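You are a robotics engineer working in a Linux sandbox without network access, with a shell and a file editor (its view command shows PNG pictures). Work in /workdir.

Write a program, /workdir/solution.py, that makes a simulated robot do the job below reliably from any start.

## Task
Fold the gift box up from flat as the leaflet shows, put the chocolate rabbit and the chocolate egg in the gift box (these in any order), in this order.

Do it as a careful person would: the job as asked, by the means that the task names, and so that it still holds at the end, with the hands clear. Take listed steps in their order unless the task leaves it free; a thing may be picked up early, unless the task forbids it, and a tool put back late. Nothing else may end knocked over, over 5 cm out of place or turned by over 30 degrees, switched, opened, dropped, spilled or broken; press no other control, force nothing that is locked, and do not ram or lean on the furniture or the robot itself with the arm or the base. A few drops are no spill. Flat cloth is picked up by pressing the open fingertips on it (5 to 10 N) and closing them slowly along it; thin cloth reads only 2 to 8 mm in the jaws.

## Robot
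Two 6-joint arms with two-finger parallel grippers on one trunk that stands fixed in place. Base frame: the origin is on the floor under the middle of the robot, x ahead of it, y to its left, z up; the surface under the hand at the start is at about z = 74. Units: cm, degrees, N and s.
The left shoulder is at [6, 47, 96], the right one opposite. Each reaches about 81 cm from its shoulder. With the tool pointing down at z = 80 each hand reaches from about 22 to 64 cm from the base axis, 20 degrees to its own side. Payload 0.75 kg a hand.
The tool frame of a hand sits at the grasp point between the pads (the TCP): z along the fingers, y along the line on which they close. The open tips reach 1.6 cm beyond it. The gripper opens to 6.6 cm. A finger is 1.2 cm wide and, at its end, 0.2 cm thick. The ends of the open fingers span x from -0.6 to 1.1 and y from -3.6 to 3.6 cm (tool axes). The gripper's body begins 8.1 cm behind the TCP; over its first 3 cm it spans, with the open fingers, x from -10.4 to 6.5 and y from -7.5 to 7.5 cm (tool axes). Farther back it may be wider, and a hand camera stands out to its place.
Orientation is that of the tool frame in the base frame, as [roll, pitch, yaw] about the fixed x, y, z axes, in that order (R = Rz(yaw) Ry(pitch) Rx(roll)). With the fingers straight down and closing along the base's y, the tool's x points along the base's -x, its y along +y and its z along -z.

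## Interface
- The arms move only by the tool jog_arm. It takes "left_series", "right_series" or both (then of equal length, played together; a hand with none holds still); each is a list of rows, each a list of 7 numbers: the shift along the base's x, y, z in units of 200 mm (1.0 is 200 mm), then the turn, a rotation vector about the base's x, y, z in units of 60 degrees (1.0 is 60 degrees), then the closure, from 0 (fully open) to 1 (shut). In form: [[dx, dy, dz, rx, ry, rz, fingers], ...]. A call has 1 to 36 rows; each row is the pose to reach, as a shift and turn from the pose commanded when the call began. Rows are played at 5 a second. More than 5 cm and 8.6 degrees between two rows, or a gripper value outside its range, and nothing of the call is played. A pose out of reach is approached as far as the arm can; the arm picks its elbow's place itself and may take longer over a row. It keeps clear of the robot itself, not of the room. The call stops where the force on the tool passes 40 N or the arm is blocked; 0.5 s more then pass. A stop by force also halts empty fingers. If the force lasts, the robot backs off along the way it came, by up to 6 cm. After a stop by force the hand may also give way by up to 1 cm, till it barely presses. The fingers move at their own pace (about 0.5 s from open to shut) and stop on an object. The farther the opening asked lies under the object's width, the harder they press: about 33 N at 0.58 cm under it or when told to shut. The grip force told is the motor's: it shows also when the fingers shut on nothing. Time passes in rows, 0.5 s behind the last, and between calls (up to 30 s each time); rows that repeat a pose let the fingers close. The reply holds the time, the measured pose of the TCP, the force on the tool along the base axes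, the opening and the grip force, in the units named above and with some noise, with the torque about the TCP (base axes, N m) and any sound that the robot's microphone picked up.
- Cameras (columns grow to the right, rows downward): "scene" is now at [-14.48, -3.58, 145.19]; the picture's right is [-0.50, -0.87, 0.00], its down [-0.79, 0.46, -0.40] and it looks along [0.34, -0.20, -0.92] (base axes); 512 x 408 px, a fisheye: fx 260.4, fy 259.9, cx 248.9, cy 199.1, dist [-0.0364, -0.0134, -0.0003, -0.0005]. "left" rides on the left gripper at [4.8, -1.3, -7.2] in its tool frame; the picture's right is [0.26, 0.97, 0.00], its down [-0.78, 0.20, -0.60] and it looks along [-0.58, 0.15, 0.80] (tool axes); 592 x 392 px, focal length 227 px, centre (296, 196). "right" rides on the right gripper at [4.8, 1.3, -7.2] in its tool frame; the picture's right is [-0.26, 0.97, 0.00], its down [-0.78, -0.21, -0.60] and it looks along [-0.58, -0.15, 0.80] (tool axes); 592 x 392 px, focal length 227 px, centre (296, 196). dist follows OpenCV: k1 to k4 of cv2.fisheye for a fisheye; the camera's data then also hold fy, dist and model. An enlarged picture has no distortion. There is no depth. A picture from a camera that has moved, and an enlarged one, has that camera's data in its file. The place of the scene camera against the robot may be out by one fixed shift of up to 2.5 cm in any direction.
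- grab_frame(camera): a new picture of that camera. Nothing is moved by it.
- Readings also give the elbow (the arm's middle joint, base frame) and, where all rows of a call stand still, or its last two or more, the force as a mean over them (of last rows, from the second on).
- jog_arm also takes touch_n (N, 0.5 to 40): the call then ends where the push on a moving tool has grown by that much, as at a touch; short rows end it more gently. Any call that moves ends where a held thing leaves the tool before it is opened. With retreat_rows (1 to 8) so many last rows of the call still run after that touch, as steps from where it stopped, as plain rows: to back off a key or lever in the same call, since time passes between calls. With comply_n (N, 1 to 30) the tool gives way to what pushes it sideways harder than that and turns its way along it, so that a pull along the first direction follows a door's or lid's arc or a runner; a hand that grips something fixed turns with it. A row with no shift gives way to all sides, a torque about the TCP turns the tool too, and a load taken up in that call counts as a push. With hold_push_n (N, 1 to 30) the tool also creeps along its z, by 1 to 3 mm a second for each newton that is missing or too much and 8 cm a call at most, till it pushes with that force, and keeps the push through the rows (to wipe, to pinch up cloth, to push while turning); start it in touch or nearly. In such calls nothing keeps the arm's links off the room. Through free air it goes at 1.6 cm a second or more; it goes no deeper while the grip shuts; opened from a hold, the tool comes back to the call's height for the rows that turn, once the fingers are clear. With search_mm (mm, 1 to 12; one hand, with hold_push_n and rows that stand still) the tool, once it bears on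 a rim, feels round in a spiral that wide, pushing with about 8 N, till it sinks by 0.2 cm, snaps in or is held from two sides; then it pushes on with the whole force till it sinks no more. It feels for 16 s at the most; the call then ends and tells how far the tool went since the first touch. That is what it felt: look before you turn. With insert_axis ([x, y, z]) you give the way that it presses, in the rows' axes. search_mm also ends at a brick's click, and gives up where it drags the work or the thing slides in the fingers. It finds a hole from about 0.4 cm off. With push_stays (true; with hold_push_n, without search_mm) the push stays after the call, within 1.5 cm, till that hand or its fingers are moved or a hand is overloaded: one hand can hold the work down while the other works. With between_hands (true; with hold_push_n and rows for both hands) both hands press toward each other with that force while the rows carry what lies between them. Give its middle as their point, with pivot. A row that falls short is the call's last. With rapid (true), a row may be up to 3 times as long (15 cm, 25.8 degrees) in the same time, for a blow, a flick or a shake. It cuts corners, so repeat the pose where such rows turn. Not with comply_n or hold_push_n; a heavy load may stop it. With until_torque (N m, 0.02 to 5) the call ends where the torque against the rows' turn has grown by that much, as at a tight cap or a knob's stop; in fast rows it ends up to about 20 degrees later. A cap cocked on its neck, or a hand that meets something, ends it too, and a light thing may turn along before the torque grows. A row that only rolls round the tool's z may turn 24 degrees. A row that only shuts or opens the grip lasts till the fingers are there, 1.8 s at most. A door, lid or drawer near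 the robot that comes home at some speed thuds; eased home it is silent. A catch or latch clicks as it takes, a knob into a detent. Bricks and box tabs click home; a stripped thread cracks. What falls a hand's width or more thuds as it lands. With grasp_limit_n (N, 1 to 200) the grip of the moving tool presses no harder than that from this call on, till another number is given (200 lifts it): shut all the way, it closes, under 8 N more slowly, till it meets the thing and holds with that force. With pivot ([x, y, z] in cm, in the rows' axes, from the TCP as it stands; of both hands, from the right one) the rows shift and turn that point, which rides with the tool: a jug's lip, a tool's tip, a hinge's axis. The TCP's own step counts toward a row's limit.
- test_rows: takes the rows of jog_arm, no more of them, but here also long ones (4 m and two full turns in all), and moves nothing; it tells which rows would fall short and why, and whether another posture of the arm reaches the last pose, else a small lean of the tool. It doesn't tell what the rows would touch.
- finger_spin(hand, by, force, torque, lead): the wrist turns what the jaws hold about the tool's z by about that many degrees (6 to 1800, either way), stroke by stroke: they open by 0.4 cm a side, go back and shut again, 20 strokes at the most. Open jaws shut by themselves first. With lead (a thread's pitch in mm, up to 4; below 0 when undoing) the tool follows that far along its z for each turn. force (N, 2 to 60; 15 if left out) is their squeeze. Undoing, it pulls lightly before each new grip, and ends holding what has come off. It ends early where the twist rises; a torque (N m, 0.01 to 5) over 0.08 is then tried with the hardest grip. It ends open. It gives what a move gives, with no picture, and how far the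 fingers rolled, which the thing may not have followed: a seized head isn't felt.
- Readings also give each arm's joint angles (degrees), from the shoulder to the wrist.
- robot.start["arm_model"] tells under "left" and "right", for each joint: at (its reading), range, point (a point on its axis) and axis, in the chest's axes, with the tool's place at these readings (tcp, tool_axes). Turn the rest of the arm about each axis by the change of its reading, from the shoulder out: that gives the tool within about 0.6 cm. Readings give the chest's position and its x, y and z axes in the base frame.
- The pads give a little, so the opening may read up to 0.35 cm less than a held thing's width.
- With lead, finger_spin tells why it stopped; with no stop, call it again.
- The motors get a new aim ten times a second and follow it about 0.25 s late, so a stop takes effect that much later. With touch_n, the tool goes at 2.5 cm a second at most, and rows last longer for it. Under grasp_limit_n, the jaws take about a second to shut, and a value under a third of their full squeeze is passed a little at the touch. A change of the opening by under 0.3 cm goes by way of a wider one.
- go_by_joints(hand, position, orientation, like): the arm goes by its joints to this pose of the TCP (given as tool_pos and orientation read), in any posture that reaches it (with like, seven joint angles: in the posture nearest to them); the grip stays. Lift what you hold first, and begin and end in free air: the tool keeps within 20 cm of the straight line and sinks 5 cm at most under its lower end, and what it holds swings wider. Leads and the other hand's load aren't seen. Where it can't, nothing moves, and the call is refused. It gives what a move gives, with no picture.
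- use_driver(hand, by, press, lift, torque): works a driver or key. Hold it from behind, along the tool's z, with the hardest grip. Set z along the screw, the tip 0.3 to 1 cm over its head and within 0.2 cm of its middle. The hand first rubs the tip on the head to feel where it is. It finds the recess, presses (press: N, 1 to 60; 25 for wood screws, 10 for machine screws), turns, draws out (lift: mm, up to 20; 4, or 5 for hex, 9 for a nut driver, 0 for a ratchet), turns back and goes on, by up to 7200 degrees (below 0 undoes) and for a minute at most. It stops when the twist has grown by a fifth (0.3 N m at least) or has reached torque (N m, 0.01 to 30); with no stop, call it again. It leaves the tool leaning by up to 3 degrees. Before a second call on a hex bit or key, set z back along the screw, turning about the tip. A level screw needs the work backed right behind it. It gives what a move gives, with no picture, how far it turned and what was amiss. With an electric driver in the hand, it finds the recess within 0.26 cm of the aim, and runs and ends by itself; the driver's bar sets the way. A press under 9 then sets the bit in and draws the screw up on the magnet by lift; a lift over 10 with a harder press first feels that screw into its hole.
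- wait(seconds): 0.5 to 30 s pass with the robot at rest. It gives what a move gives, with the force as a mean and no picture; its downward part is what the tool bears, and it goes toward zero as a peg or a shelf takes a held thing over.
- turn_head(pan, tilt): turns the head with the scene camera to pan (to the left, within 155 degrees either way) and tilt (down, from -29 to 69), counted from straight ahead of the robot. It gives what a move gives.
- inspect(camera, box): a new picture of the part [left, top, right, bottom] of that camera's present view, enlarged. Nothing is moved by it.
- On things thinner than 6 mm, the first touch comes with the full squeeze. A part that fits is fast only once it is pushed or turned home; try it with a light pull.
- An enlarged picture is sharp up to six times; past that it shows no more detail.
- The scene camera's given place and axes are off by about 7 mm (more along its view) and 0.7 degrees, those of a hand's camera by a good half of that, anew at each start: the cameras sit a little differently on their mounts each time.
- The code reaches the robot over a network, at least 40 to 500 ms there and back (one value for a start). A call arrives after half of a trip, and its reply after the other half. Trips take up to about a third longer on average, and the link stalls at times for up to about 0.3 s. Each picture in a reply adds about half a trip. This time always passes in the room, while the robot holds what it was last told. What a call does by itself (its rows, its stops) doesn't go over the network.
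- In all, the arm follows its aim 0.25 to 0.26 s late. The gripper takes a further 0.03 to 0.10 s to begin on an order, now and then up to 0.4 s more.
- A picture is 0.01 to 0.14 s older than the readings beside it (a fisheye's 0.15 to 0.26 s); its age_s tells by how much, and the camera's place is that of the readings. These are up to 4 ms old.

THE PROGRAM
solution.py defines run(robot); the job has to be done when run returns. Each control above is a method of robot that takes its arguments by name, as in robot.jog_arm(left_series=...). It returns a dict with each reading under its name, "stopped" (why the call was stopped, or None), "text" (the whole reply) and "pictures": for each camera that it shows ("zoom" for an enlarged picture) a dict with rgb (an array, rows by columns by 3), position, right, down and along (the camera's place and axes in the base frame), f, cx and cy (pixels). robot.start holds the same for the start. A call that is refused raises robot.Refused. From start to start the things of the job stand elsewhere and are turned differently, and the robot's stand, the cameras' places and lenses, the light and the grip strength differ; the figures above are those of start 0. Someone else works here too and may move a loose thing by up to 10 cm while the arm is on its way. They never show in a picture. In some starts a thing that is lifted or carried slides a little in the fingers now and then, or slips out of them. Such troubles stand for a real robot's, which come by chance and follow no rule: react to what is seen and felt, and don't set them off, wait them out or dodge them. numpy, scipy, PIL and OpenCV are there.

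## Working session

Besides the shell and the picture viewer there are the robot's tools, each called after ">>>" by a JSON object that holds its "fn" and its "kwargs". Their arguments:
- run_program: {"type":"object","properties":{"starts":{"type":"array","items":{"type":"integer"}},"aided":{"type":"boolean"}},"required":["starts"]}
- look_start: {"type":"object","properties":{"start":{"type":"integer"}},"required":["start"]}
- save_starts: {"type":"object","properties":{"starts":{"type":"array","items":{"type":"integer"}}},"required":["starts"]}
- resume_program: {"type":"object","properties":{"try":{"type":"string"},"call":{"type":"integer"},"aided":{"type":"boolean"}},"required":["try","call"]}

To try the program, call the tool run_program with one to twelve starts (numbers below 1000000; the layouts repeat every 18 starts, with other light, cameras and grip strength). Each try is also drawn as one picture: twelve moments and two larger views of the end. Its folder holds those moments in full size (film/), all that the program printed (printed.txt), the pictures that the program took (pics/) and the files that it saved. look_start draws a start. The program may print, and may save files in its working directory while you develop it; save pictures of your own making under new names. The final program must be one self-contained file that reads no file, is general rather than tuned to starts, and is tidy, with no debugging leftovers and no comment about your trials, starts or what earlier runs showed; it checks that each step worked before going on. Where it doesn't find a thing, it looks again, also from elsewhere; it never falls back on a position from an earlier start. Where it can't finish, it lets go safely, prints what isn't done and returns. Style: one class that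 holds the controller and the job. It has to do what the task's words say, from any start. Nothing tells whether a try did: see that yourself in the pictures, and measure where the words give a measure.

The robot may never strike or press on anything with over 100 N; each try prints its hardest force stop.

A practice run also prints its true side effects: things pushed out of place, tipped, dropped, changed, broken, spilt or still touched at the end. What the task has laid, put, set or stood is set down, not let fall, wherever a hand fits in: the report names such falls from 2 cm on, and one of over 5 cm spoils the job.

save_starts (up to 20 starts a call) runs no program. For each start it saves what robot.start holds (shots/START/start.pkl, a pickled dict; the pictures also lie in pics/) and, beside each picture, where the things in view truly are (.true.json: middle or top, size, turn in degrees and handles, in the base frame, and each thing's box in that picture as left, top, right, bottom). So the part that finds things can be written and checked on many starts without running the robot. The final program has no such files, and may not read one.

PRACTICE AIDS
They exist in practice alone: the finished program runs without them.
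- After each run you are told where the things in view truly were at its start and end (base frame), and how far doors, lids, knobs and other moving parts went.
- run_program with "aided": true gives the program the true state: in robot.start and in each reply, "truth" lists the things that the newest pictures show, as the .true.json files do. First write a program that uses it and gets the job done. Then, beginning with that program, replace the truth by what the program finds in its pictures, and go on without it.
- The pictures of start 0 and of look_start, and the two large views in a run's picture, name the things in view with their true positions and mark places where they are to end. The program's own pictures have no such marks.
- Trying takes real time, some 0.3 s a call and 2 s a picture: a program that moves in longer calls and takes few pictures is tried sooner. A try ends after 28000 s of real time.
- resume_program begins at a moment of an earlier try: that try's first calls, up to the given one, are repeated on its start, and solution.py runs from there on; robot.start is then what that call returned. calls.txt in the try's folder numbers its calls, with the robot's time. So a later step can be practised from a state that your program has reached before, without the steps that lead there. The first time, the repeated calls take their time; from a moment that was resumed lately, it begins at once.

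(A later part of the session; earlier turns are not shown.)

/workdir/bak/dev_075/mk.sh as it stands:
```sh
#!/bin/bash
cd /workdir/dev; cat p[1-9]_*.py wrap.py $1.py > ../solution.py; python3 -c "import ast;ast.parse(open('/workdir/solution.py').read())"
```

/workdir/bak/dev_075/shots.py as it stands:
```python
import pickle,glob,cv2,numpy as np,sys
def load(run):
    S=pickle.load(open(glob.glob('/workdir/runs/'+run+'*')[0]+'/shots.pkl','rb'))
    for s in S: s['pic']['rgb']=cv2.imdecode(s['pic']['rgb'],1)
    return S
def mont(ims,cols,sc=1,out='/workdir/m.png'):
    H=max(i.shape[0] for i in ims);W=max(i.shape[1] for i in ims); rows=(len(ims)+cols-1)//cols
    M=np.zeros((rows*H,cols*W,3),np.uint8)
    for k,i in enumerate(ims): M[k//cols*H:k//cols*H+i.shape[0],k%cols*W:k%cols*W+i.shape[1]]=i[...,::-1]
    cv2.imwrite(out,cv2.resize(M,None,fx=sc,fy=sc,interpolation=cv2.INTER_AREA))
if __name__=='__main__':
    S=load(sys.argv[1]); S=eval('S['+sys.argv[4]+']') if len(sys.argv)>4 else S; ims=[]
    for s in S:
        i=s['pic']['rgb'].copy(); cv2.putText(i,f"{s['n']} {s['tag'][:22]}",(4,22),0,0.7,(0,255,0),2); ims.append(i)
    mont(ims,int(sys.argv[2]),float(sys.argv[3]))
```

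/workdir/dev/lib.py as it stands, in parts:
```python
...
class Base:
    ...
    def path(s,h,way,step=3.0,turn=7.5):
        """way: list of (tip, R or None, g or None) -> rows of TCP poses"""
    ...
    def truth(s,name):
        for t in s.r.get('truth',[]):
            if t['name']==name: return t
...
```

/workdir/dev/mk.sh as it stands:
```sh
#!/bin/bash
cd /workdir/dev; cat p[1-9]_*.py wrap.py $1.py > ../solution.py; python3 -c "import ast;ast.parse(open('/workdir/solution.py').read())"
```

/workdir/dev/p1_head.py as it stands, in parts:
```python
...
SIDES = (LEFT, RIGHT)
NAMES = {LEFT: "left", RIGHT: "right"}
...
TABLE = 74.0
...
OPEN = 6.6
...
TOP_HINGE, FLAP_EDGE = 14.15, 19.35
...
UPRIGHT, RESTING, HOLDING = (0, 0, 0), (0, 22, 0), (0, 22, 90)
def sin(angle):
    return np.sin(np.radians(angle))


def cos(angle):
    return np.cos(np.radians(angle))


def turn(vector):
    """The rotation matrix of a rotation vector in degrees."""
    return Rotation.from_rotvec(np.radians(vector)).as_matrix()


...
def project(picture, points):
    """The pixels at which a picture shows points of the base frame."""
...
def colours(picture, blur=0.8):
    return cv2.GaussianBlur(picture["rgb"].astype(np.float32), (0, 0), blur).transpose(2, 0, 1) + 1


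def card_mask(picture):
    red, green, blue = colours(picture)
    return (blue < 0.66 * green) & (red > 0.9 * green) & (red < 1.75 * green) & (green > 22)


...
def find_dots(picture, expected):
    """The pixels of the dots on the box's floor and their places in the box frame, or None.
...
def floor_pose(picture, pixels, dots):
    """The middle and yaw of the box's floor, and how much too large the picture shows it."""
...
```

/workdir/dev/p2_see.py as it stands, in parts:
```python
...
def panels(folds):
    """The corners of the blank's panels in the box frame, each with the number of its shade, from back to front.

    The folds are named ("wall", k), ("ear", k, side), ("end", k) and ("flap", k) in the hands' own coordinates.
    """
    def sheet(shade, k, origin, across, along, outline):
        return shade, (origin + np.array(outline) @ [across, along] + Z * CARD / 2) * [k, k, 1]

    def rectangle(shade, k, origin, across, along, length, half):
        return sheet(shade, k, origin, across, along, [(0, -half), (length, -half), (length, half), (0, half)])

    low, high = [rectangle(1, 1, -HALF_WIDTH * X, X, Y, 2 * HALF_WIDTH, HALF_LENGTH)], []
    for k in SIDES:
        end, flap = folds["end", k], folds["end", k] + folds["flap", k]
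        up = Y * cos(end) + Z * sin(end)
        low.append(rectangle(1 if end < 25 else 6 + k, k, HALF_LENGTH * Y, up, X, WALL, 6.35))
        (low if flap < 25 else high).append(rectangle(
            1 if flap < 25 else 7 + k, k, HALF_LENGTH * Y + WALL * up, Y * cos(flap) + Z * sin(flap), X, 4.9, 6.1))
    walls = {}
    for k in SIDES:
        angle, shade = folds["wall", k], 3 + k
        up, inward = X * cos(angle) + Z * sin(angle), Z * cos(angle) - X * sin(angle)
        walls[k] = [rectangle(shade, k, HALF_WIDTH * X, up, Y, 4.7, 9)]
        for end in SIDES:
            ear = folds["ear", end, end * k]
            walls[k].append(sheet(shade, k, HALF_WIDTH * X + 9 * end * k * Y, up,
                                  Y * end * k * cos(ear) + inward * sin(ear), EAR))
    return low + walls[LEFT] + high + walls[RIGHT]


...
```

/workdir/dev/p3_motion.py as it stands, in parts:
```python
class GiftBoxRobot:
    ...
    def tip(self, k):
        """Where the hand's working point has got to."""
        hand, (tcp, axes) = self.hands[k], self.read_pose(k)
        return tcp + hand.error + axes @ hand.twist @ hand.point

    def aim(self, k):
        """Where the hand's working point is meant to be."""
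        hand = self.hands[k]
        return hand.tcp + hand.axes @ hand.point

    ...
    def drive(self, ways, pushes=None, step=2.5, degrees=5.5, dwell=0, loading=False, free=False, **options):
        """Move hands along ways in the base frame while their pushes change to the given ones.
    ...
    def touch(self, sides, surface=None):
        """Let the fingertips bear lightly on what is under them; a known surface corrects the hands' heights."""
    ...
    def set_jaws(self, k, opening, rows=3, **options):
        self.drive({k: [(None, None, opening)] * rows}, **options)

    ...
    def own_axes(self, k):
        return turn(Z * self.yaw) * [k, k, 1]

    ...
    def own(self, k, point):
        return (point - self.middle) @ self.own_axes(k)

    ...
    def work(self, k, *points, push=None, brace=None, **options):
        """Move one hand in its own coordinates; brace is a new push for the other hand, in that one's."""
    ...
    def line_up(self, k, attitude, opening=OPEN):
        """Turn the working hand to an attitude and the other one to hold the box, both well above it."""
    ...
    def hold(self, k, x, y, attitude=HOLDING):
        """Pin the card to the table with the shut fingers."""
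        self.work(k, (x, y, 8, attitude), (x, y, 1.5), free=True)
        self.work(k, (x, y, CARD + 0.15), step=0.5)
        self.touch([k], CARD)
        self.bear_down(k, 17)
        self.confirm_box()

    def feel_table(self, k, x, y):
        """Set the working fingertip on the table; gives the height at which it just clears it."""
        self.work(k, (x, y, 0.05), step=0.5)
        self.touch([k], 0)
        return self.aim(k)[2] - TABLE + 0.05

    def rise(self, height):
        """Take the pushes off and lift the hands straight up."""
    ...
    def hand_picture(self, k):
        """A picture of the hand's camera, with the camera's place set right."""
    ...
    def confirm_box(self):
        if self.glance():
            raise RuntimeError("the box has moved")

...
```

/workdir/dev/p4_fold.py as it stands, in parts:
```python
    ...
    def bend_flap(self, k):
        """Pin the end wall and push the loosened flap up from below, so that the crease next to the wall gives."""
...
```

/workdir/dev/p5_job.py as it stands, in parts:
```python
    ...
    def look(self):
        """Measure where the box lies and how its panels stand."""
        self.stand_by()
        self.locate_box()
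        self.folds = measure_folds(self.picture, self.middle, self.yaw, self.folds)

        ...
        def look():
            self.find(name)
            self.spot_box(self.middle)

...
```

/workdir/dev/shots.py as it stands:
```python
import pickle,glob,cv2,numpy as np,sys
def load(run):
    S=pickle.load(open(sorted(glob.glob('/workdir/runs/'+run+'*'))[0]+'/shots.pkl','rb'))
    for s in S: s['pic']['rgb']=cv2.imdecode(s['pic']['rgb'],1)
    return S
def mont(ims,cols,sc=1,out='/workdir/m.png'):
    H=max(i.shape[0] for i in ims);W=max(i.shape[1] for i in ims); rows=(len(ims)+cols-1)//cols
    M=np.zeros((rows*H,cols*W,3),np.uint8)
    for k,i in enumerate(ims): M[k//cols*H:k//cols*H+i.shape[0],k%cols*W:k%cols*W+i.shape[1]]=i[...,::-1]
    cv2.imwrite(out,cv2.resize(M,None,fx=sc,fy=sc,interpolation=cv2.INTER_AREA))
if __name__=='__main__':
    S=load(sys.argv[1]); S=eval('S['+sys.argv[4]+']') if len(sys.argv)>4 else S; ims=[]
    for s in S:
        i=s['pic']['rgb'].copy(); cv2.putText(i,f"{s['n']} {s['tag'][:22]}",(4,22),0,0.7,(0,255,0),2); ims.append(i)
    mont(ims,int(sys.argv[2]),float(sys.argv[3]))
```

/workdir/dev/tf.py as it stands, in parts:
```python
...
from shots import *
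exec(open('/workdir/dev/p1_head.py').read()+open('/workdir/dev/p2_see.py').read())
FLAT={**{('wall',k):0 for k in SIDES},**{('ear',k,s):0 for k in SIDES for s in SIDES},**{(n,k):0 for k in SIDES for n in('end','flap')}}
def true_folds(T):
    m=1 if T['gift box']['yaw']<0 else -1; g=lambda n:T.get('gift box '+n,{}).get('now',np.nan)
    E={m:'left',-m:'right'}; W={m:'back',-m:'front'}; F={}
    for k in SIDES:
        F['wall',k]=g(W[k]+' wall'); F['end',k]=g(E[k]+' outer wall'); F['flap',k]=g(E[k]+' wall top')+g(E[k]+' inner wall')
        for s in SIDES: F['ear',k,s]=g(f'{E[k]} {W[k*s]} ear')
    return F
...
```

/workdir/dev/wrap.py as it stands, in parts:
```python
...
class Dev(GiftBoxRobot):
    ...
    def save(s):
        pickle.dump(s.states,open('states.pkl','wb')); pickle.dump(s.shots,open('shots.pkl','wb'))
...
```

```bash
cd /workdir/dev && cat > e18.py <<'E'
def st(s,k,t):
    f=np.array(s.reading[NAMES[k]+'_wrist_force'])@s.own_axes(k)
    T=s.truth; a=[T[n]['now'] for n in sorted(T) if 'now' in T[n] and ('top' in n or 'inner' in n or 'outer' in n)]
    print(t,'tip %.2f %.2f %.2f'%tuple(s.own(k,s.tip(k))),'F',f,'box',T['gift box']['centre'],a)
def loosen(s,k,N,lean,deep):
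        def at(*places):
            return [(0, y, table + z) for y, z in places]
        print('== try',k,N,lean,deep)
        s.line_up(k, (0, lean, 0))
        s.hands[k].point = (0.25, k * OPEN / 2, 1.6)
        s.work(k, (0, 20.3, 9), (0, 20.3, 1.5), free=True)
        s.hold(-k, 0, 3.3)
        table = s.feel_table(k, 0, 20.2); st(s,k,'felt')
        if deep:
            for f in (9,13):
                s.drive({k: [(None,)] * 3}, {k: -f * Z}, loading=True); st(s,k,'deep')
            s.touch([k],0); table=s.aim(k)[2]-TABLE+0.05
        s.work(k, *at((19.2, 0)), push=[(0, -1, 0), (0, -2, 0), (0, -4, -1)], step=0.35); st(s,k,'edge')
        s.work(k, *at(*[(19.2, 0)] * 4), push=(0, -N, -1), brace=(0, -3.5, -17)); st(s,k,'load')
        s.hand_picture(k)
        edge = s.own(k, s.tip(k))[1]
        for angles in [(2,),(5,),(9,),(14,),(20,),(26,32,38)]:
          s.work(k, *at(*((edge - 5.2 + 5.2 * cos(a), 5.2 * sin(a)) for a in angles)),
                  push=[(0, -N * cos(a - 12), -N * sin(a - 12)) for a in angles], step=1, dwell=1); st(s,k,angles[-1])
        s.work(k, *at((19.5, 3.2)), push=(0, 0, 0), brace=(0, 0, -10))
        s.look()
        return max(s.truth[f'gift box {e} wall top']['now'] for e in('left','right'))>5
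def run(robot):
    s=Dev(robot,('084_start16',190))
    for k in SIDES: print(k,s.hands[k].mount_turn,s.hands[k].mount*10,s.hands[k].error*10)
    try:
        s.look()
        loosen(s,1,9.5,10,False) or loosen(s,1,9.5,10,True)
    except RuntimeError as e: print('ERR',e)
    finally: s.save()
E
./mk.sh e18
```

```text
(no output)
```

>>> {"fn": "resume_program", "kwargs": {"try": "084_start16", "call": 190, "aided": true}}

```text
start 16: the program ran to its end; ended at 418 s after 55 calls; force stops 0; side effects: none; picture: runs/085_start16/film.png
truly, at the start (base frame, cm): gift box middle [30.4, -0.4, 74.1], turned -113.0 degrees; chocolate rabbit middle [38.9, 23.1, 77.9], turned -56.0 degrees; gift box inside top [30.8, -0.5, 74.3], turned -113.0 degrees; chocolate egg middle [47.8, -29.1, 75.5], turned 99.0 degrees; gift box right back ear middle [33.6, -14.4, 74.1], turned to 0.0 degrees (shut 90.0, open 0.0); gift box right outer wall middle [25.8, -11.2, 74.1], turned to 0.0 degrees (shut 90.0, open 0.0); gift box right wall top middle [24.8, -13.7, 74.1], turned to 0.0 degrees (shut 90.0, open 0.0); gift box right inner wall middle [23.7, -16.2, 74.1], turned to 0.0 degrees (shut 90.0, open 0.0); gift box back wall middle [38.3, -3.7, 74.1], turned to 0.0 degrees (shut 90.0, open 0.0); gift box left front ear middle [27.2, 13.7, 74.1], turned to 0.0 degrees (shut 90.0, open 0.0); gift box right front ear middle [18.1, -7.8, 74.1], turned to 0.0 degrees (shut 90.0, open 0.0); gift box left outer wall middle [35.0, 10.5, 74.1], turned to 0.0 degrees (shut 90.0, open 0.0); gift box front wall middle [22.5, 3.0, 74.1], turned to 0.0 degrees (shut 90.0, open 0.0); gift box left wall top middle [36.1, 13.0, 74.1], turned to 0.0 degrees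 (shut 90.0, open 0.0); gift box left inner wall middle [37.1, 15.5, 74.1], turned to 0.0 degrees (shut 90.0, open 0.0); gift box left back ear middle [42.7, 7.1, 74.1], turned to 0.0 degrees (shut 90.0, open 0.0)
truly, at the end (base frame, cm): gift box middle [36.2, 0.7, 74.1], turned -90.0 degrees; chocolate rabbit middle [37.5, 40.8, 77.9], turned -57.0 degrees; gift box inside top [36.6, 0.7, 74.3], turned -90.0 degrees; chocolate egg middle [47.8, -29.1, 75.5], turned 99.0 degrees; gift box right inner wall middle [36.3, -16.5, 74.3], turned to -0.0 degrees (shut 90.0, open 0.0); gift box right wall top middle [36.3, -13.8, 74.2], turned to 0.9 degrees (shut 90.0, open 0.0); gift box right back ear middle [43.0, -11.0, 76.4], turned to -7.0 degrees (shut 90.0, open 0.0); gift box right front ear middle [29.5, -11.0, 76.4], turned to -7.8 degrees (shut 90.0, open 0.0); gift box right outer wall middle [36.3, -11.1, 74.2], turned to 0.7 degrees (shut 90.0, open 0.0); gift box left inner wall middle [36.1, 17.8, 74.2], turned to -0.6 degrees (shut 90.0, open 0.0); gift box left wall top middle [36.1, 15.1, 74.2], turned to -0.7 degrees (shut 90.0, open 0.0); gift box left back ear middle [42.8, 12.3, 76.4], turned to -7.0 degrees (shut 90.0, open 0.0); gift box left front ear middle [29.4, 12.3, 76.4], turned to -7.8 degrees (shut 90.0, open 0.0); gift box left outer wall middle [36.2, 12.4, 74.2], turned to 0.9 degrees (shut 90.0, open 0.0); gift box back wall middle [42.6, 0.7, 76.6], turned to 84.6 degrees (shut 90.0, open 0.0); gift box front wall middle [29.8, 0.6, 76.6], turned to 84.6 degrees (shut 90.0, open 0.0)
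truly, parts that move: gift box right back ear turns from 90 (shut) to 0 (open) degrees: 0 at the start, -20.1 to 0.1 on the way, -7 at the end; gift box right outer wall turns from 90 (shut) to 0 (open) degrees: 0 at the start, -0.1 to 2.4 on the way, 0.7 at the end; gift box right wall top turns from 90 (shut) to 0 (open) degrees: 0 at the start, 0 to 1.1 on the way, 0.9 at the end; gift box right inner wall turns from 90 (shut) to 0 (open) degrees: 0 at the start, 0 to 0 on the way, -0 at the end; gift box back wall turns from 90 (shut) to 0 (open) degrees: 0 at the start, 0 to 143.3 on the way, 84.6 at the end; gift box left front ear turns from 90 (shut) to 0 (open) degrees: 0 at the start, -20.5 to 0.1 on the way, -7.8 at the end; gift box right front ear turns from 90 (shut) to 0 (open) degrees: 0 at the start, -20.5 to 0.2 on the way, -7.8 at the end; gift box left outer wall turns from 90 (shut) to 0 (open) degrees: 0 at the start, -0.1 to 3 on the way, 0.9 at the end
1 [ 0.7  0.3 -4. ] [4.3 0.1 0.8] [0.6 1.7 6.1]
-1 [ 0.6  0.5 -1. ] [-3.5  0.   1.1] [-0.6 -1.7  0.3]
== try 1 9.5 10 False
felt tip -0.02 20.24 0.04 F [-4.1  6.5 20.9] box [35.9, 1.1, 74.1] [-0.0, -0.0, 0.8, -0.0, 0.1, 1.0]
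edge tip 0.16 19.21 0.07 F [-10.5  16.8   5.2] box [35.9, 1.0, 74.1] [-0.0, 0.0, -0.0, -0.0, 0.1, 1.0]
load tip 0.22 19.13 0.05 F [-7.5 18.   3.9] box [35.9, 1.0, 74.1] [0.0, 0.0, 0.0, -0.0, 0.2, 1.0]
2 tip 0.44 18.96 0.47 F [  0.1  13.8 -11.6] box [36.0, 0.8, 74.1] [0.5, 1.9, 0.8, -0.0, 0.7, 0.9]
5 tip 0.47 18.91 0.70 F [  0.2  12.7 -10.7] box [36.0, 0.8, 74.1] [2.0, 1.9, 2.1, -0.0, 0.7, 0.9]
9 tip 0.53 18.81 1.19 F [-0.  13.4 -9.4] box [36.0, 0.8, 74.1] [7.0, -0.0, 6.8, -0.0, 0.7, 0.9]
14 tip 0.57 18.63 1.75 F [-1.1 12.6 -9.8] box [36.0, 0.7, 74.1] [10.3, -0.0, 10.3, -0.0, 0.7, 0.9]
20 tip 0.19 17.45 2.60 F [-1.4  1.8 -8.4] box [36.0, 0.7, 74.1] [-0.5, 0.6, -0.6, -0.0, 0.7, 0.9]
38 tip 0.03 16.90 3.68 F [-1.6  1.3 -8.9] box [36.0, 0.7, 74.1] [-0.5, 0.6, -0.6, -0.0, 0.7, 0.9]
== try 1 9.5 10 True
felt tip -0.17 20.48 0.04 F [-2.5  3.7 14.6] box [36.1, 0.9, 74.1] [-0.5, 0.6, -0.6, -0.0, 0.7, 0.9]
deep tip -0.16 20.48 0.02 F [-1.9  5.2 19.7] box [36.1, 0.8, 74.1] [-0.5, 0.6, -0.6, -0.0, 0.7, 0.9]
deep tip -0.16 20.49 0.02 F [-3.8  5.  23.6] box [36.1, 0.8, 74.1] [-0.5, 0.6, -0.6, -0.0, 0.7, 0.9]
edge tip 0.12 19.29 0.07 F [-9.8 15.8  6.7] box [36.1, 0.8, 74.1] [-0.5, 0.5, -0.5, -0.0, 0.7, 0.9]
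load tip 0.21 19.21 0.06 F [-8.5 21.   8.3] box [36.1, 0.8, 74.1] [-0.5, 0.5, -0.5, -0.0, 0.7, 0.9]
2 tip 0.29 19.14 0.18 F [  3.1   9.8 -10.7] box [36.1, 0.7, 74.1] [-0.5, 1.2, -0.5, -0.0, 0.7, 0.9]
5 tip 0.45 19.07 0.54 F [  3.4   9.2 -11.5] box [36.2, 0.7, 74.1] [-0.5, 3.0, -0.2, -0.0, 0.7, 0.9]
9 tip 0.53 18.98 1.04 F [ 2.4 11.  -8.7] box [36.2, 0.6, 74.1] [5.9, -0.0, 5.7, -0.0, 0.7, 0.9]
14 tip 0.54 18.84 1.53 F [ 0.3 12.6 -9.5] box [36.2, 0.6, 74.1] [9.0, -0.0, 8.7, -0.0, 0.7, 0.9]
20 tip 0.55 18.59 2.25 F [-1.  13.7 -6.9] box [36.2, 0.6, 74.1] [13.5, -0.0, 13.2, -0.0, 0.7, 0.9]
38 tip -0.01 16.90 3.55 F [-0.2  1.4 -8.6] box [36.2, 0.6, 74.1] [-0.6, 1.0, -0.7, -0.0, 0.7, 0.9]
```

```bash
cd /workdir/dev && cat > e19.py <<'E'
def st(s,k,t):
    f=np.array(s.reading[NAMES[k]+'_wrist_force'])@s.own_axes(k)
    T=s.truth; e='left' if k*(1 if T['gift box']['yaw']<0 else -1)>0 else 'right'
    a=[T[f'gift box {e} {n}']['now'] for n in('outer wall','wall top','inner wall')]
    print(t,'tip %.2f %.2f %.2f'%tuple(s.own(k,s.tip(k))),'F',f,'Fh %.0f'%np.linalg.norm(s.reading[NAMES[-k]+'_wrist_force']),'box',T['gift box']['centre'],T['gift box']['yaw'],T['gift box']['tilt'],'z',T[f'gift box {e} inner wall']['centre'][2],a,T['gift box front wall']['now'],T['gift box back wall']['now'])
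def loosen(s,k,N,lean):
        print('== try',k,N,lean)
        x=-2.5*k
        def at(a):
            return x, TOP_HINGE+5.2*cos(a)-1.1*sin(lean), table+5.2*sin(a)-1.1*cos(lean)
        s.line_up(k, (0, lean, 0))
        s.hands[k].point = (0.25, k * OPEN / 2, 1.6)
        s.work(k, (x, 20.6, 9), (x, 20.6, 1.5), free=True)
        s.work(-k, (6.4*k, -2, 9, HOLDING, 4), (6.4*k, -2, 6), free=True)
        s.confirm_box()
        s.work(-k, (6.4*k, -2, 2.6), free=True)
        s.set_jaws(-k,0,rows=4); st(s,k,'grip')
        table = s.feel_table(k, x, 20.5); st(s,k,'felt')
        s.work(-k, (6.4*k, -2, 4.2), step=0.5, dwell=2); st(s,k,'lift')
        s.work(k, (x,20.3,table+0.1),(x,18.8,table+0.15), push=[(0,0,0)], step=0.5); st(s,k,'under')
        s.work(-k, (6.4*k, -2, 2.6), push=(0,0,-8), step=0.5, dwell=2); st(s,k,'down')
        for angles in [(14,),(20,),(26,),(32,),(38,),(44,)]:
          s.work(k, *map(at,angles), push=[(0, -N * cos(a - 20), -N * sin(a - 20)) for a in angles], step=1, dwell=1 if angles[0]<44 else 10); st(s,k,angles[-1])
        s.work(k, (x, 19.5, 3.2), push=(0, 0, 0), brace=(0, 0, 0)); st(s,k,'off')
        s.set_jaws(-k,3,rows=4)
        s.rise(8); st(s,k,'end')
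def run(robot):
    s=Dev(robot,('084_start16',190))
    try:
        s.look()
        for k in SIDES:
            loosen(s,k,7,20); s.look(); print(s.folds['flap',k])
            s.line_up(k,(0,30,0)); s.bend_flap(k); s.look(); st(s,k,'bent'); print(s.folds['flap',k])
    except RuntimeError as e: print('ERR',e)
    finally: s.save()
E
./mk.sh e19
```

```text
(no output)
```

>>> {"fn": "resume_program", "kwargs": {"try": "084_start16", "call": 190, "aided": true}}

```text
start 16: the program ran to its end; ended at 523 s after 98 calls; force stops 0; side effects: none; picture: runs/086_start16/film.png
truly, at the start (base frame, cm): gift box middle [30.4, -0.4, 74.1], turned -113.0 degrees; chocolate rabbit middle [38.9, 23.1, 77.9], turned -56.0 degrees; gift box inside top [30.8, -0.5, 74.3], turned -113.0 degrees; chocolate egg middle [47.8, -29.1, 75.5], turned 99.0 degrees; gift box right back ear middle [33.6, -14.4, 74.1], turned to 0.0 degrees (shut 90.0, open 0.0); gift box right outer wall middle [25.8, -11.2, 74.1], turned to 0.0 degrees (shut 90.0, open 0.0); gift box right wall top middle [24.8, -13.7, 74.1], turned to 0.0 degrees (shut 90.0, open 0.0); gift box right inner wall middle [23.7, -16.2, 74.1], turned to 0.0 degrees (shut 90.0, open 0.0); gift box back wall middle [38.3, -3.7, 74.1], turned to 0.0 degrees (shut 90.0, open 0.0); gift box left front ear middle [27.2, 13.7, 74.1], turned to 0.0 degrees (shut 90.0, open 0.0); gift box right front ear middle [18.1, -7.8, 74.1], turned to 0.0 degrees (shut 90.0, open 0.0); gift box left outer wall middle [35.0, 10.5, 74.1], turned to 0.0 degrees (shut 90.0, open 0.0); gift box front wall middle [22.5, 3.0, 74.1], turned to 0.0 degrees (shut 90.0, open 0.0); gift box left wall top middle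 [36.1, 13.0, 74.1], turned to 0.0 degrees (shut 90.0, open 0.0); gift box left inner wall middle [37.1, 15.5, 74.1], turned to 0.0 degrees (shut 90.0, open 0.0); gift box left back ear middle [42.7, 7.1, 74.1], turned to 0.0 degrees (shut 90.0, open 0.0)
truly, at the end (base frame, cm): gift box middle [35.3, 0.9, 74.1], turned -88.0 degrees; chocolate rabbit middle [37.5, 40.8, 77.9], turned -57.0 degrees; gift box inside top [35.7, 1.0, 74.3], turned -88.0 degrees; chocolate egg middle [47.8, -29.1, 75.5], turned 99.0 degrees; gift box right inner wall middle [35.8, -15.3, 76.3], turned to -1.5 degrees (shut 90.0, open 0.0); gift box right wall top middle [35.8, -13.4, 74.4], turned to 47.0 degrees (shut 90.0, open 0.0); gift box left inner wall middle [34.7, 17.3, 76.2], turned to -0.8 degrees (shut 90.0, open 0.0); gift box right back ear middle [42.4, -10.5, 76.4], turned to -7.7 degrees (shut 90.0, open 0.0); gift box right front ear middle [28.9, -10.9, 76.4], turned to -8.2 degrees (shut 90.0, open 0.0); gift box right outer wall middle [35.7, -10.8, 74.1], turned to 0.0 degrees (shut 90.0, open 0.0); gift box left wall top middle [34.8, 15.3, 74.4], turned to 42.3 degrees (shut 90.0, open 0.0); gift box left back ear middle [41.6, 12.8, 76.4], turned to -7.4 degrees (shut 90.0, open 0.0); gift box left outer wall middle [34.9, 12.7, 74.2], turned to 0.1 degrees (shut 90.0, open 0.0); gift box left front ear middle [28.1, 12.4, 76.4], turned to -7.9 degrees (shut 90.0, open 0.0); gift box back wall middle [41.7, 1.2, 76.6], turned to 83.8 degrees (shut 90.0, open 0.0); gift box front wall middle [28.9, 0.7, 76.6], turned to 85.0 degrees (shut 90.0, open 0.0)
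truly, parts that move: gift box right back ear turns from 90 (shut) to 0 (open) degrees: 0 at the start, -8.4 to 0 on the way, -7.7 at the end; gift box right outer wall turns from 90 (shut) to 0 (open) degrees: 0 at the start, 0 to 8.1 on the way, 0 at the end; gift box right wall top turns from 90 (shut) to 0 (open) degrees: 0 at the start, 0 to 102.3 on the way, 47 at the end; gift box right inner wall turns from 90 (shut) to 0 (open) degrees: 0 at the start, -1.5 to 14.1 on the way, -1.5 at the end; gift box back wall turns from 90 (shut) to 0 (open) degrees: 0 at the start, 0 to 84.7 on the way, 83.8 at the end; gift box left front ear turns from 90 (shut) to 0 (open) degrees: 0 at the start, -10.9 to 0 on the way, -7.9 at the end; gift box right front ear turns from 90 (shut) to 0 (open) degrees: 0 at the start, -9.4 to 0 on the way, -8.2 at the end; gift box left outer wall turns from 90 (shut) to 0 (open) degrees: 0 at the start, 0 to 9.6 on the way, 0.1 at the end
2  5.1 -9.1] Fh 19 box [35.5, 0.8, 74.2] -88.0 0 z 75.8 [6.5, 8.9, 7.9] 91.4 84.6
26 tip -1.98 17.75 1.92 F [ -0.3   6.6 -10.4] Fh 18 box [35.5, 0.8, 74.2] -88.0 0 z 76.1 [7.1, 11.4, 10.1] 91.5 84.6
32 tip -2.04 17.57 2.32 F [  0.1   5.  -10.7] Fh 17 box [35.5, 0.8, 74.3] -88.0 1 z 76.5 [8.0, 13.1, 11.7] 92.4 84.6
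38 tip -2.00 17.32 2.71 F [ 0.6  6.8 -9.8] Fh 18 box [35.5, 0.8, 74.3] -88.0 1 z 76.7 [8.6, 15.4, 13.6] 92.4 84.6
44 tip -2.08 16.98 3.19 F [  1.6   4.3 -10.2] Fh 19 box [35.5, 0.8, 74.3] -88.0 2 z 77.1 [9.6, 19.8, 13.8] 93.2 83.9
off tip -2.32 19.23 3.54 F [ 9.  -8.  -8.7] Fh 9 box [35.5, 0.8, 74.2] -88.0 0 z 74.5 [0.0, 5.8, 0.3] 91.3 83.9
end tip -2.21 19.30 8.43 F [ -1.6  -0.2 -10.4] Fh 9 box [35.5, 0.9, 74.1] -88.0 0 z 74.5 [0.0, 5.8, 0.3] 85.1 83.9
10
bent tip 2.74 23.72 14.67 F [ 3.2 -2.4 -7.1] Fh 10 box [35.4, 0.7, 74.1] -88.0 0 z 76.2 [-0.0, 42.3, -0.8] 85.0 83.9
30
== try -1 7 20
grip tip 2.57 20.89 1.08 F [2.9 1.6 4. ] Fh 8 box [35.4, 0.7, 74.1] -88.0 0 z 74.3 [0.5, 0.9, -0.0] 90.9 83.8
felt tip 2.59 20.78 0.07 F [-1.4  2.  18.3] Fh 6 box [35.4, 0.7, 74.1] -88.0 0 z 74.3 [0.5, 0.9, -0.0] 91.0 83.8
lift tip 2.58 20.80 0.06 F [ 2.5  6.2 18.1] Fh 10 box [35.3, 0.7, 75.0] -88.0 8 z 75.2 [0.5, 0.9, -0.0] 83.7 83.8
under tip 2.31 19.24 0.11 F [10.9 14.8  7.2] Fh 9 box [35.2, 0.8, 75.0] -88.0 8 z 75.1 [0.5, 0.6, -0.0] 83.6 83.8
down tip 2.39 19.01 0.10 F [ 9.2 10.7  6.5] Fh 19 box [35.2, 1.0, 74.2] -88.0 0 z 75.0 [4.8, 2.6, 2.1] 92.0 83.8
14 tip 2.37 18.97 0.19 F [-5.7  5.2 -7.6] Fh 22 box [35.2, 1.0, 74.2] -88.0 0 z 75.0 [3.5, 4.1, 3.8] 92.1 83.8
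20 tip 2.31 18.72 1.02 F [ 4.1 11.4 -8.2] Fh 22 box [35.2, 1.0, 74.2] -88.0 0 z 75.4 [2.4, 10.1, 9.9] 92.1 83.8
26 tip 2.24 18.21 1.62 F [ 2.2  8.5 -7.5] Fh 21 box [35.2, 1.0, 74.2] -88.0 0 z 76.1 [6.4, 12.0, 11.1] 92.1 83.8
32 tip 2.21 17.93 2.10 F [ 1.7  7.3 -9.5] Fh 21 box [35.2, 1.0, 74.2] -88.0 0 z 76.3 [6.7, 14.8, 13.7] 92.1 83.8
38 tip 2.20 17.62 2.47 F [ 1.4  6.8 -8.9] Fh 22 box [35.2, 1.0, 74.2] -88.0 0 z 76.6 [7.1, 19.0, 14.1] 92.1 83.8
44 tip 2.23 17.11 2.97 F [ 0.5  4.7 -8. ] Fh 20 box [35.2, 1.0, 74.2] -88.0 0 z 76.9 [8.1, 25.0, 14.1] 92.2 83.8
off tip 2.28 19.35 3.34 F [-10.   -8.7  -8. ] Fh 11 box [35.2, 0.9, 74.2] -88.0 0 z 74.7 [0.0, 9.1, 0.5] 92.1 83.8
end tip 2.23 19.49 8.25 F [ 1.9  0.8 -9.8] Fh 8 box [35.2, 0.9, 74.1] -88.0 0 z 74.7 [0.0, 9.1, 0.5] 85.1 83.8
30
bent tip -1.13 18.02 14.01 F [10.1  6.3  0.2] Fh 10 box [35.3, 0.9, 74.1] -88.0 0 z 76.3 [0.0, 47.0, -1.5] 85.0 83.8
40
```

```bash
cd /workdir; cat > /tmp/tf2.py <<'E'
import sys,time; sys.path.insert(0,'/workdir/dev')
from tf import *
ims=[]
for run in sys.argv[1:]:
  for s in load(run):
    p=s['pic']
    if s['kind']!='zoom' or p['f']>1000: continue
    d=find_dots(p,s['middle'])
    if d is None: continue
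    mid,yaw,_=floor_pose(p,*d); T=true_folds(s['truth'])
    card=card_mask(p); card=cv2.morphologyEx(card.astype(np.uint8), cv2.MORPH_CLOSE, np.ones((3, 3)))>0
    def mis(F):
        sh=np.zeros(card.shape,np.uint8)
        for shade,c in panels(F): cv2.fillConvexPoly(sh,(16*project(p,mid+c@turn(Z*yaw).T)).astype(np.int32),shade,shift=4)
        return np.count_nonzero((sh>0)!=card)
    for k in SIDES:
        m=np.array([mis({**T,('end',k):0,('flap',k):a}) for a in range(0,71,5)])
        print(s['n'],k,'true %.0f'%T['flap',k],'best',5*m.argmin(),m-m.min())
    im=p['rgb'].copy()
    for _,c in panels(T): cv2.polylines(im,[(16*project(p,mid+c@turn(Z*yaw).T)).astype(np.int32)],True,(0,0,255),1,cv2.LINE_AA,4)
    ims.append(im[100:420]); ims.append(np.repeat(card[100:420,:,None],3,2).astype(np.uint8)*255)
mont(ims[-6:],2,1.0)
E
python3 /tmp/tf2.py 086
```

```text
192 1 true 1 best 10 [ 123   49    0    3  115  269  459  684  929 1180 1460 1742 2047 2358
 2659]
192 -1 true 1 best 10 [ 117   45    0    0  100  246  423  636  857 1106 1368 1641 1934 2229
 2545]
216 1 true 6 best 10 [ 108   47    0    6   73  220  423  658  923 1192 1492 1788 2115 2442
 2769]
216 -1 true 1 best 10 [ 148   46    0    3   94  249  425  636  861 1112 1377 1653 1940 2236
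 2549]
240 1 true 42 best 35 [ 769  743  678  593  457  275  112    0  153  353  599  947 1340 1737
 2143]
240 -1 true 1 best 15 [ 147   68   15    0   93  239  419  621  861 1101 1366 1642 1936 2243
 2555]
264 1 true 42 best 35 [ 773  755  689  593  461  282  123    0  158  364  615  957 1342 1758
 2154]
264 -1 true 10 best 15 [ 157   70   13    0   31  164  352  572  814 1073 1356 1644 1954 2270
 2584]
288 1 true 42 best 35 [ 776  753  694  606  471  304  114    0  139  361  584  928 1339 1729
 2144]
288 -1 true 46 best 35 [ 682  647  612  528  416  271  109    0   24  232  475  800 1178 1579
 1983]
```

View /workdir/m.png

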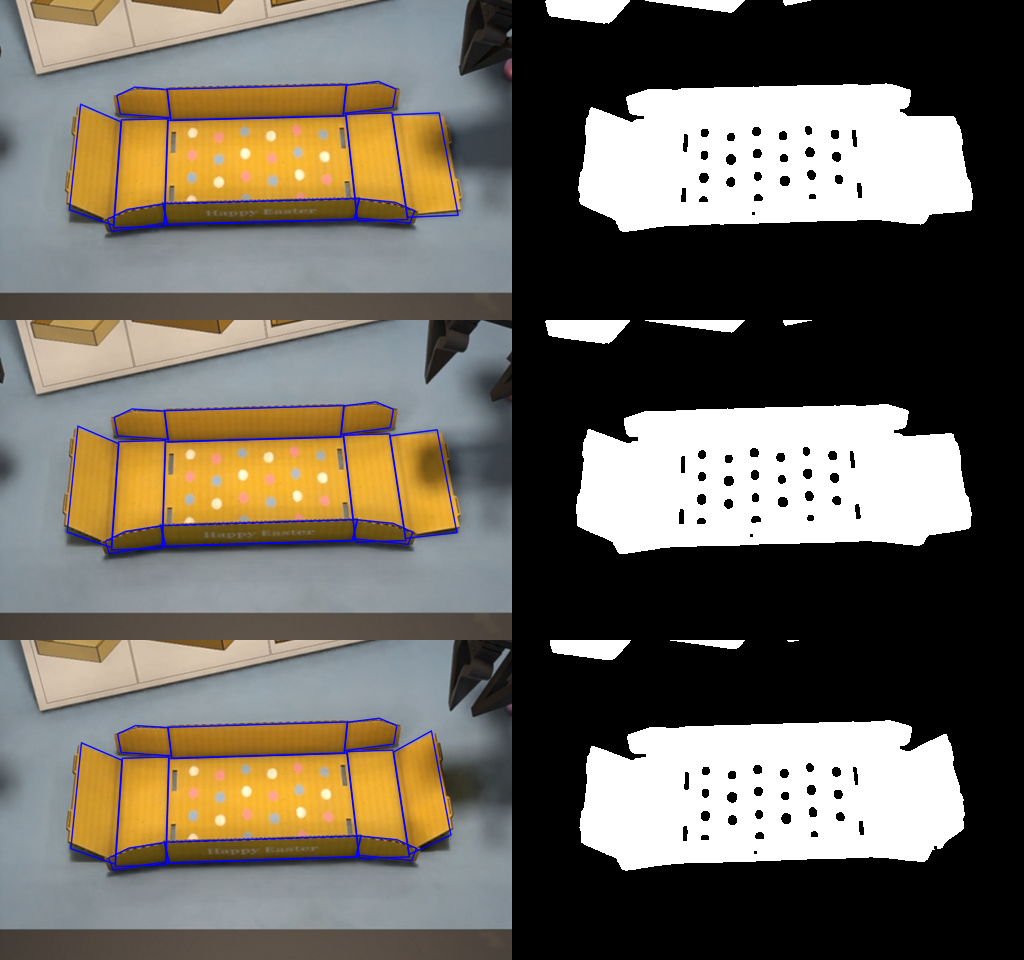

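```bash
cd /workdir; cat > /tmp/prep.py <<'E'
import sys,time; sys.path.insert(0,'/workdir/dev')
from tf import *
import re
D=[]
for run in sys.argv[1:]:
  log=open(sorted(glob.glob('/workdir/runs/'+run+'*'))[0]+'/log.txt').read()
  ns={int(n) for n in re.findall(r'^#(\d+) look.*\n   folds',log,re.M)}
  for s in load(run):
    p=s['pic']
    if s['kind']!='zoom' or s['n'] not in ns: continue
    d=find_dots(p,s['middle'])
    if d is None: continue
    mid,yaw,_=floor_pose(p,*d); T=true_folds(s['truth'])
    if np.isnan(list(T.values())).any(): continue
    D.append(dict(run=run,n=s['n'],tag=s['tag'],pic=p,mid=mid,yaw=yaw,T=T))
pickle.dump(D,open('/tmp/looks.pkl','wb')); print(len(D))
E
python3 /tmp/prep.py 075_start1 075_start3 075_start12 075_start8 076 077 083 084_start8 084_start12 084_start16 086
cat > /tmp/tf3.py <<'E'
import sys,time; sys.path.insert(0,'/workdir/dev')
from tf import *
D=pickle.load(open('/tmp/looks.pkl','rb'))
src=open('/workdir/dev/p2_see.py').read()
for L,H,er,w in eval(sys.argv[1]):
    g=dict(globals()); exec(src.replace('X, 4.9, 6.1',f'X, {L}, {H}').replace('1 if flap < 25 else 7 + k','7 + k').replace('1 if end < 25 else 6 + k','1 if end < 25 else 9'),g); R=[]
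    for s in D:
        p,T=s['pic'],s['T']
        if max(T['end',1],T['end',-1])>5 or min(T['wall',1],T['wall',-1])<50: continue
        card=cv2.morphologyEx(card_mask(p).astype(np.uint8), cv2.MORPH_CLOSE, np.ones((3, 3)))
        if er: card=cv2.erode(card,np.ones((3,3)))
        card=card.ravel()>0; light=np.log(colours(p)[1]).ravel()[card]
        def mis(F):
            sh=np.zeros(p['rgb'].shape[:2],np.uint8)
            for shade,c in g['panels'](F): cv2.fillConvexPoly(sh,(16*project(p,s['mid']+c@turn(Z*s['yaw']).T)).astype(np.int32),shade,shift=4)
            sh=sh.ravel(); inside=sh[card]
            counts, sums, squares = (np.bincount(inside, weights, 10)[1:] for weights in (None, light, light ** 2))
            return np.count_nonzero((sh>0)!=card)+w*(squares - sums ** 2 / np.maximum(counts, 1)).sum()
        for k in SIDES:
            m=np.array([mis({**T,('end',k):0,('flap',k):a}) for a in range(0,121,5)]); R.append((T['flap',k],5*m.argmin()))
    R=np.array(R); o=f'{L} {H} {er} {w}:'
    for a,b in((-5,4),(4,20),(20,55),(55,70),(70,130)):
        r=R[(R[:,0]>=a)&(R[:,0]<b)]
        if len(r): e=r[:,1]-r[:,0]; o+=f'  [{a},{b}) n{len(r)} {e.min():.0f}..{np.median(e):.0f}..{e.max():.0f}'
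    print(o,flush=True)
E
python3 /tmp/tf3.py "[(4.9,6.1,0,3),(5.2,6.1,0,3),(5.2,6.1,0,0),(5.2,6.2,0,3),(5.4,6.2,0,3),(5.2,6.1,1,3)]"
```

```text
87
4.9 6.1 0 3:  [-5,4) n56 9..10..15  [4,20) n2 4..5..5  [20,55) n32 -9..-7..8  [55,70) n4 -4..-4..-3  [70,130) n2 6..7..9
5.2 6.1 0 3:  [-5,4) n56 -1..4..9  [4,20) n2 10..12..14  [20,55) n32 -4..-2..8  [55,70) n4 1..1..2  [70,130) n2 6..7..9
5.2 6.1 0 0:  [-5,4) n56 -1..4..10  [4,20) n2 -1..2..5  [20,55) n32 -6..-2..1  [55,70) n4 -4..-4..-3  [70,130) n2 1..2..4
5.2 6.2 0 3:  [-5,4) n56 -1..4..9  [4,20) n2 -1..2..5  [20,55) n32 -4..-2..13  [55,70) n4 1..1..2  [70,130) n2 6..7..9
5.4 6.2 0 3:  [-5,4) n56 -1..-1..0  [4,20) n2 -10..-8..-6  [20,55) n32 1..3..10  [55,70) n4 1..1..2  [70,130) n2 6..7..9
5.2 6.1 1 3:  [-5,4) n56 -1..-1..0  [4,20) n2 -6..-5..-5  [20,55) n32 -2..2..8  [55,70) n4 1..1..2  [70,130) n2 6..7..9
```

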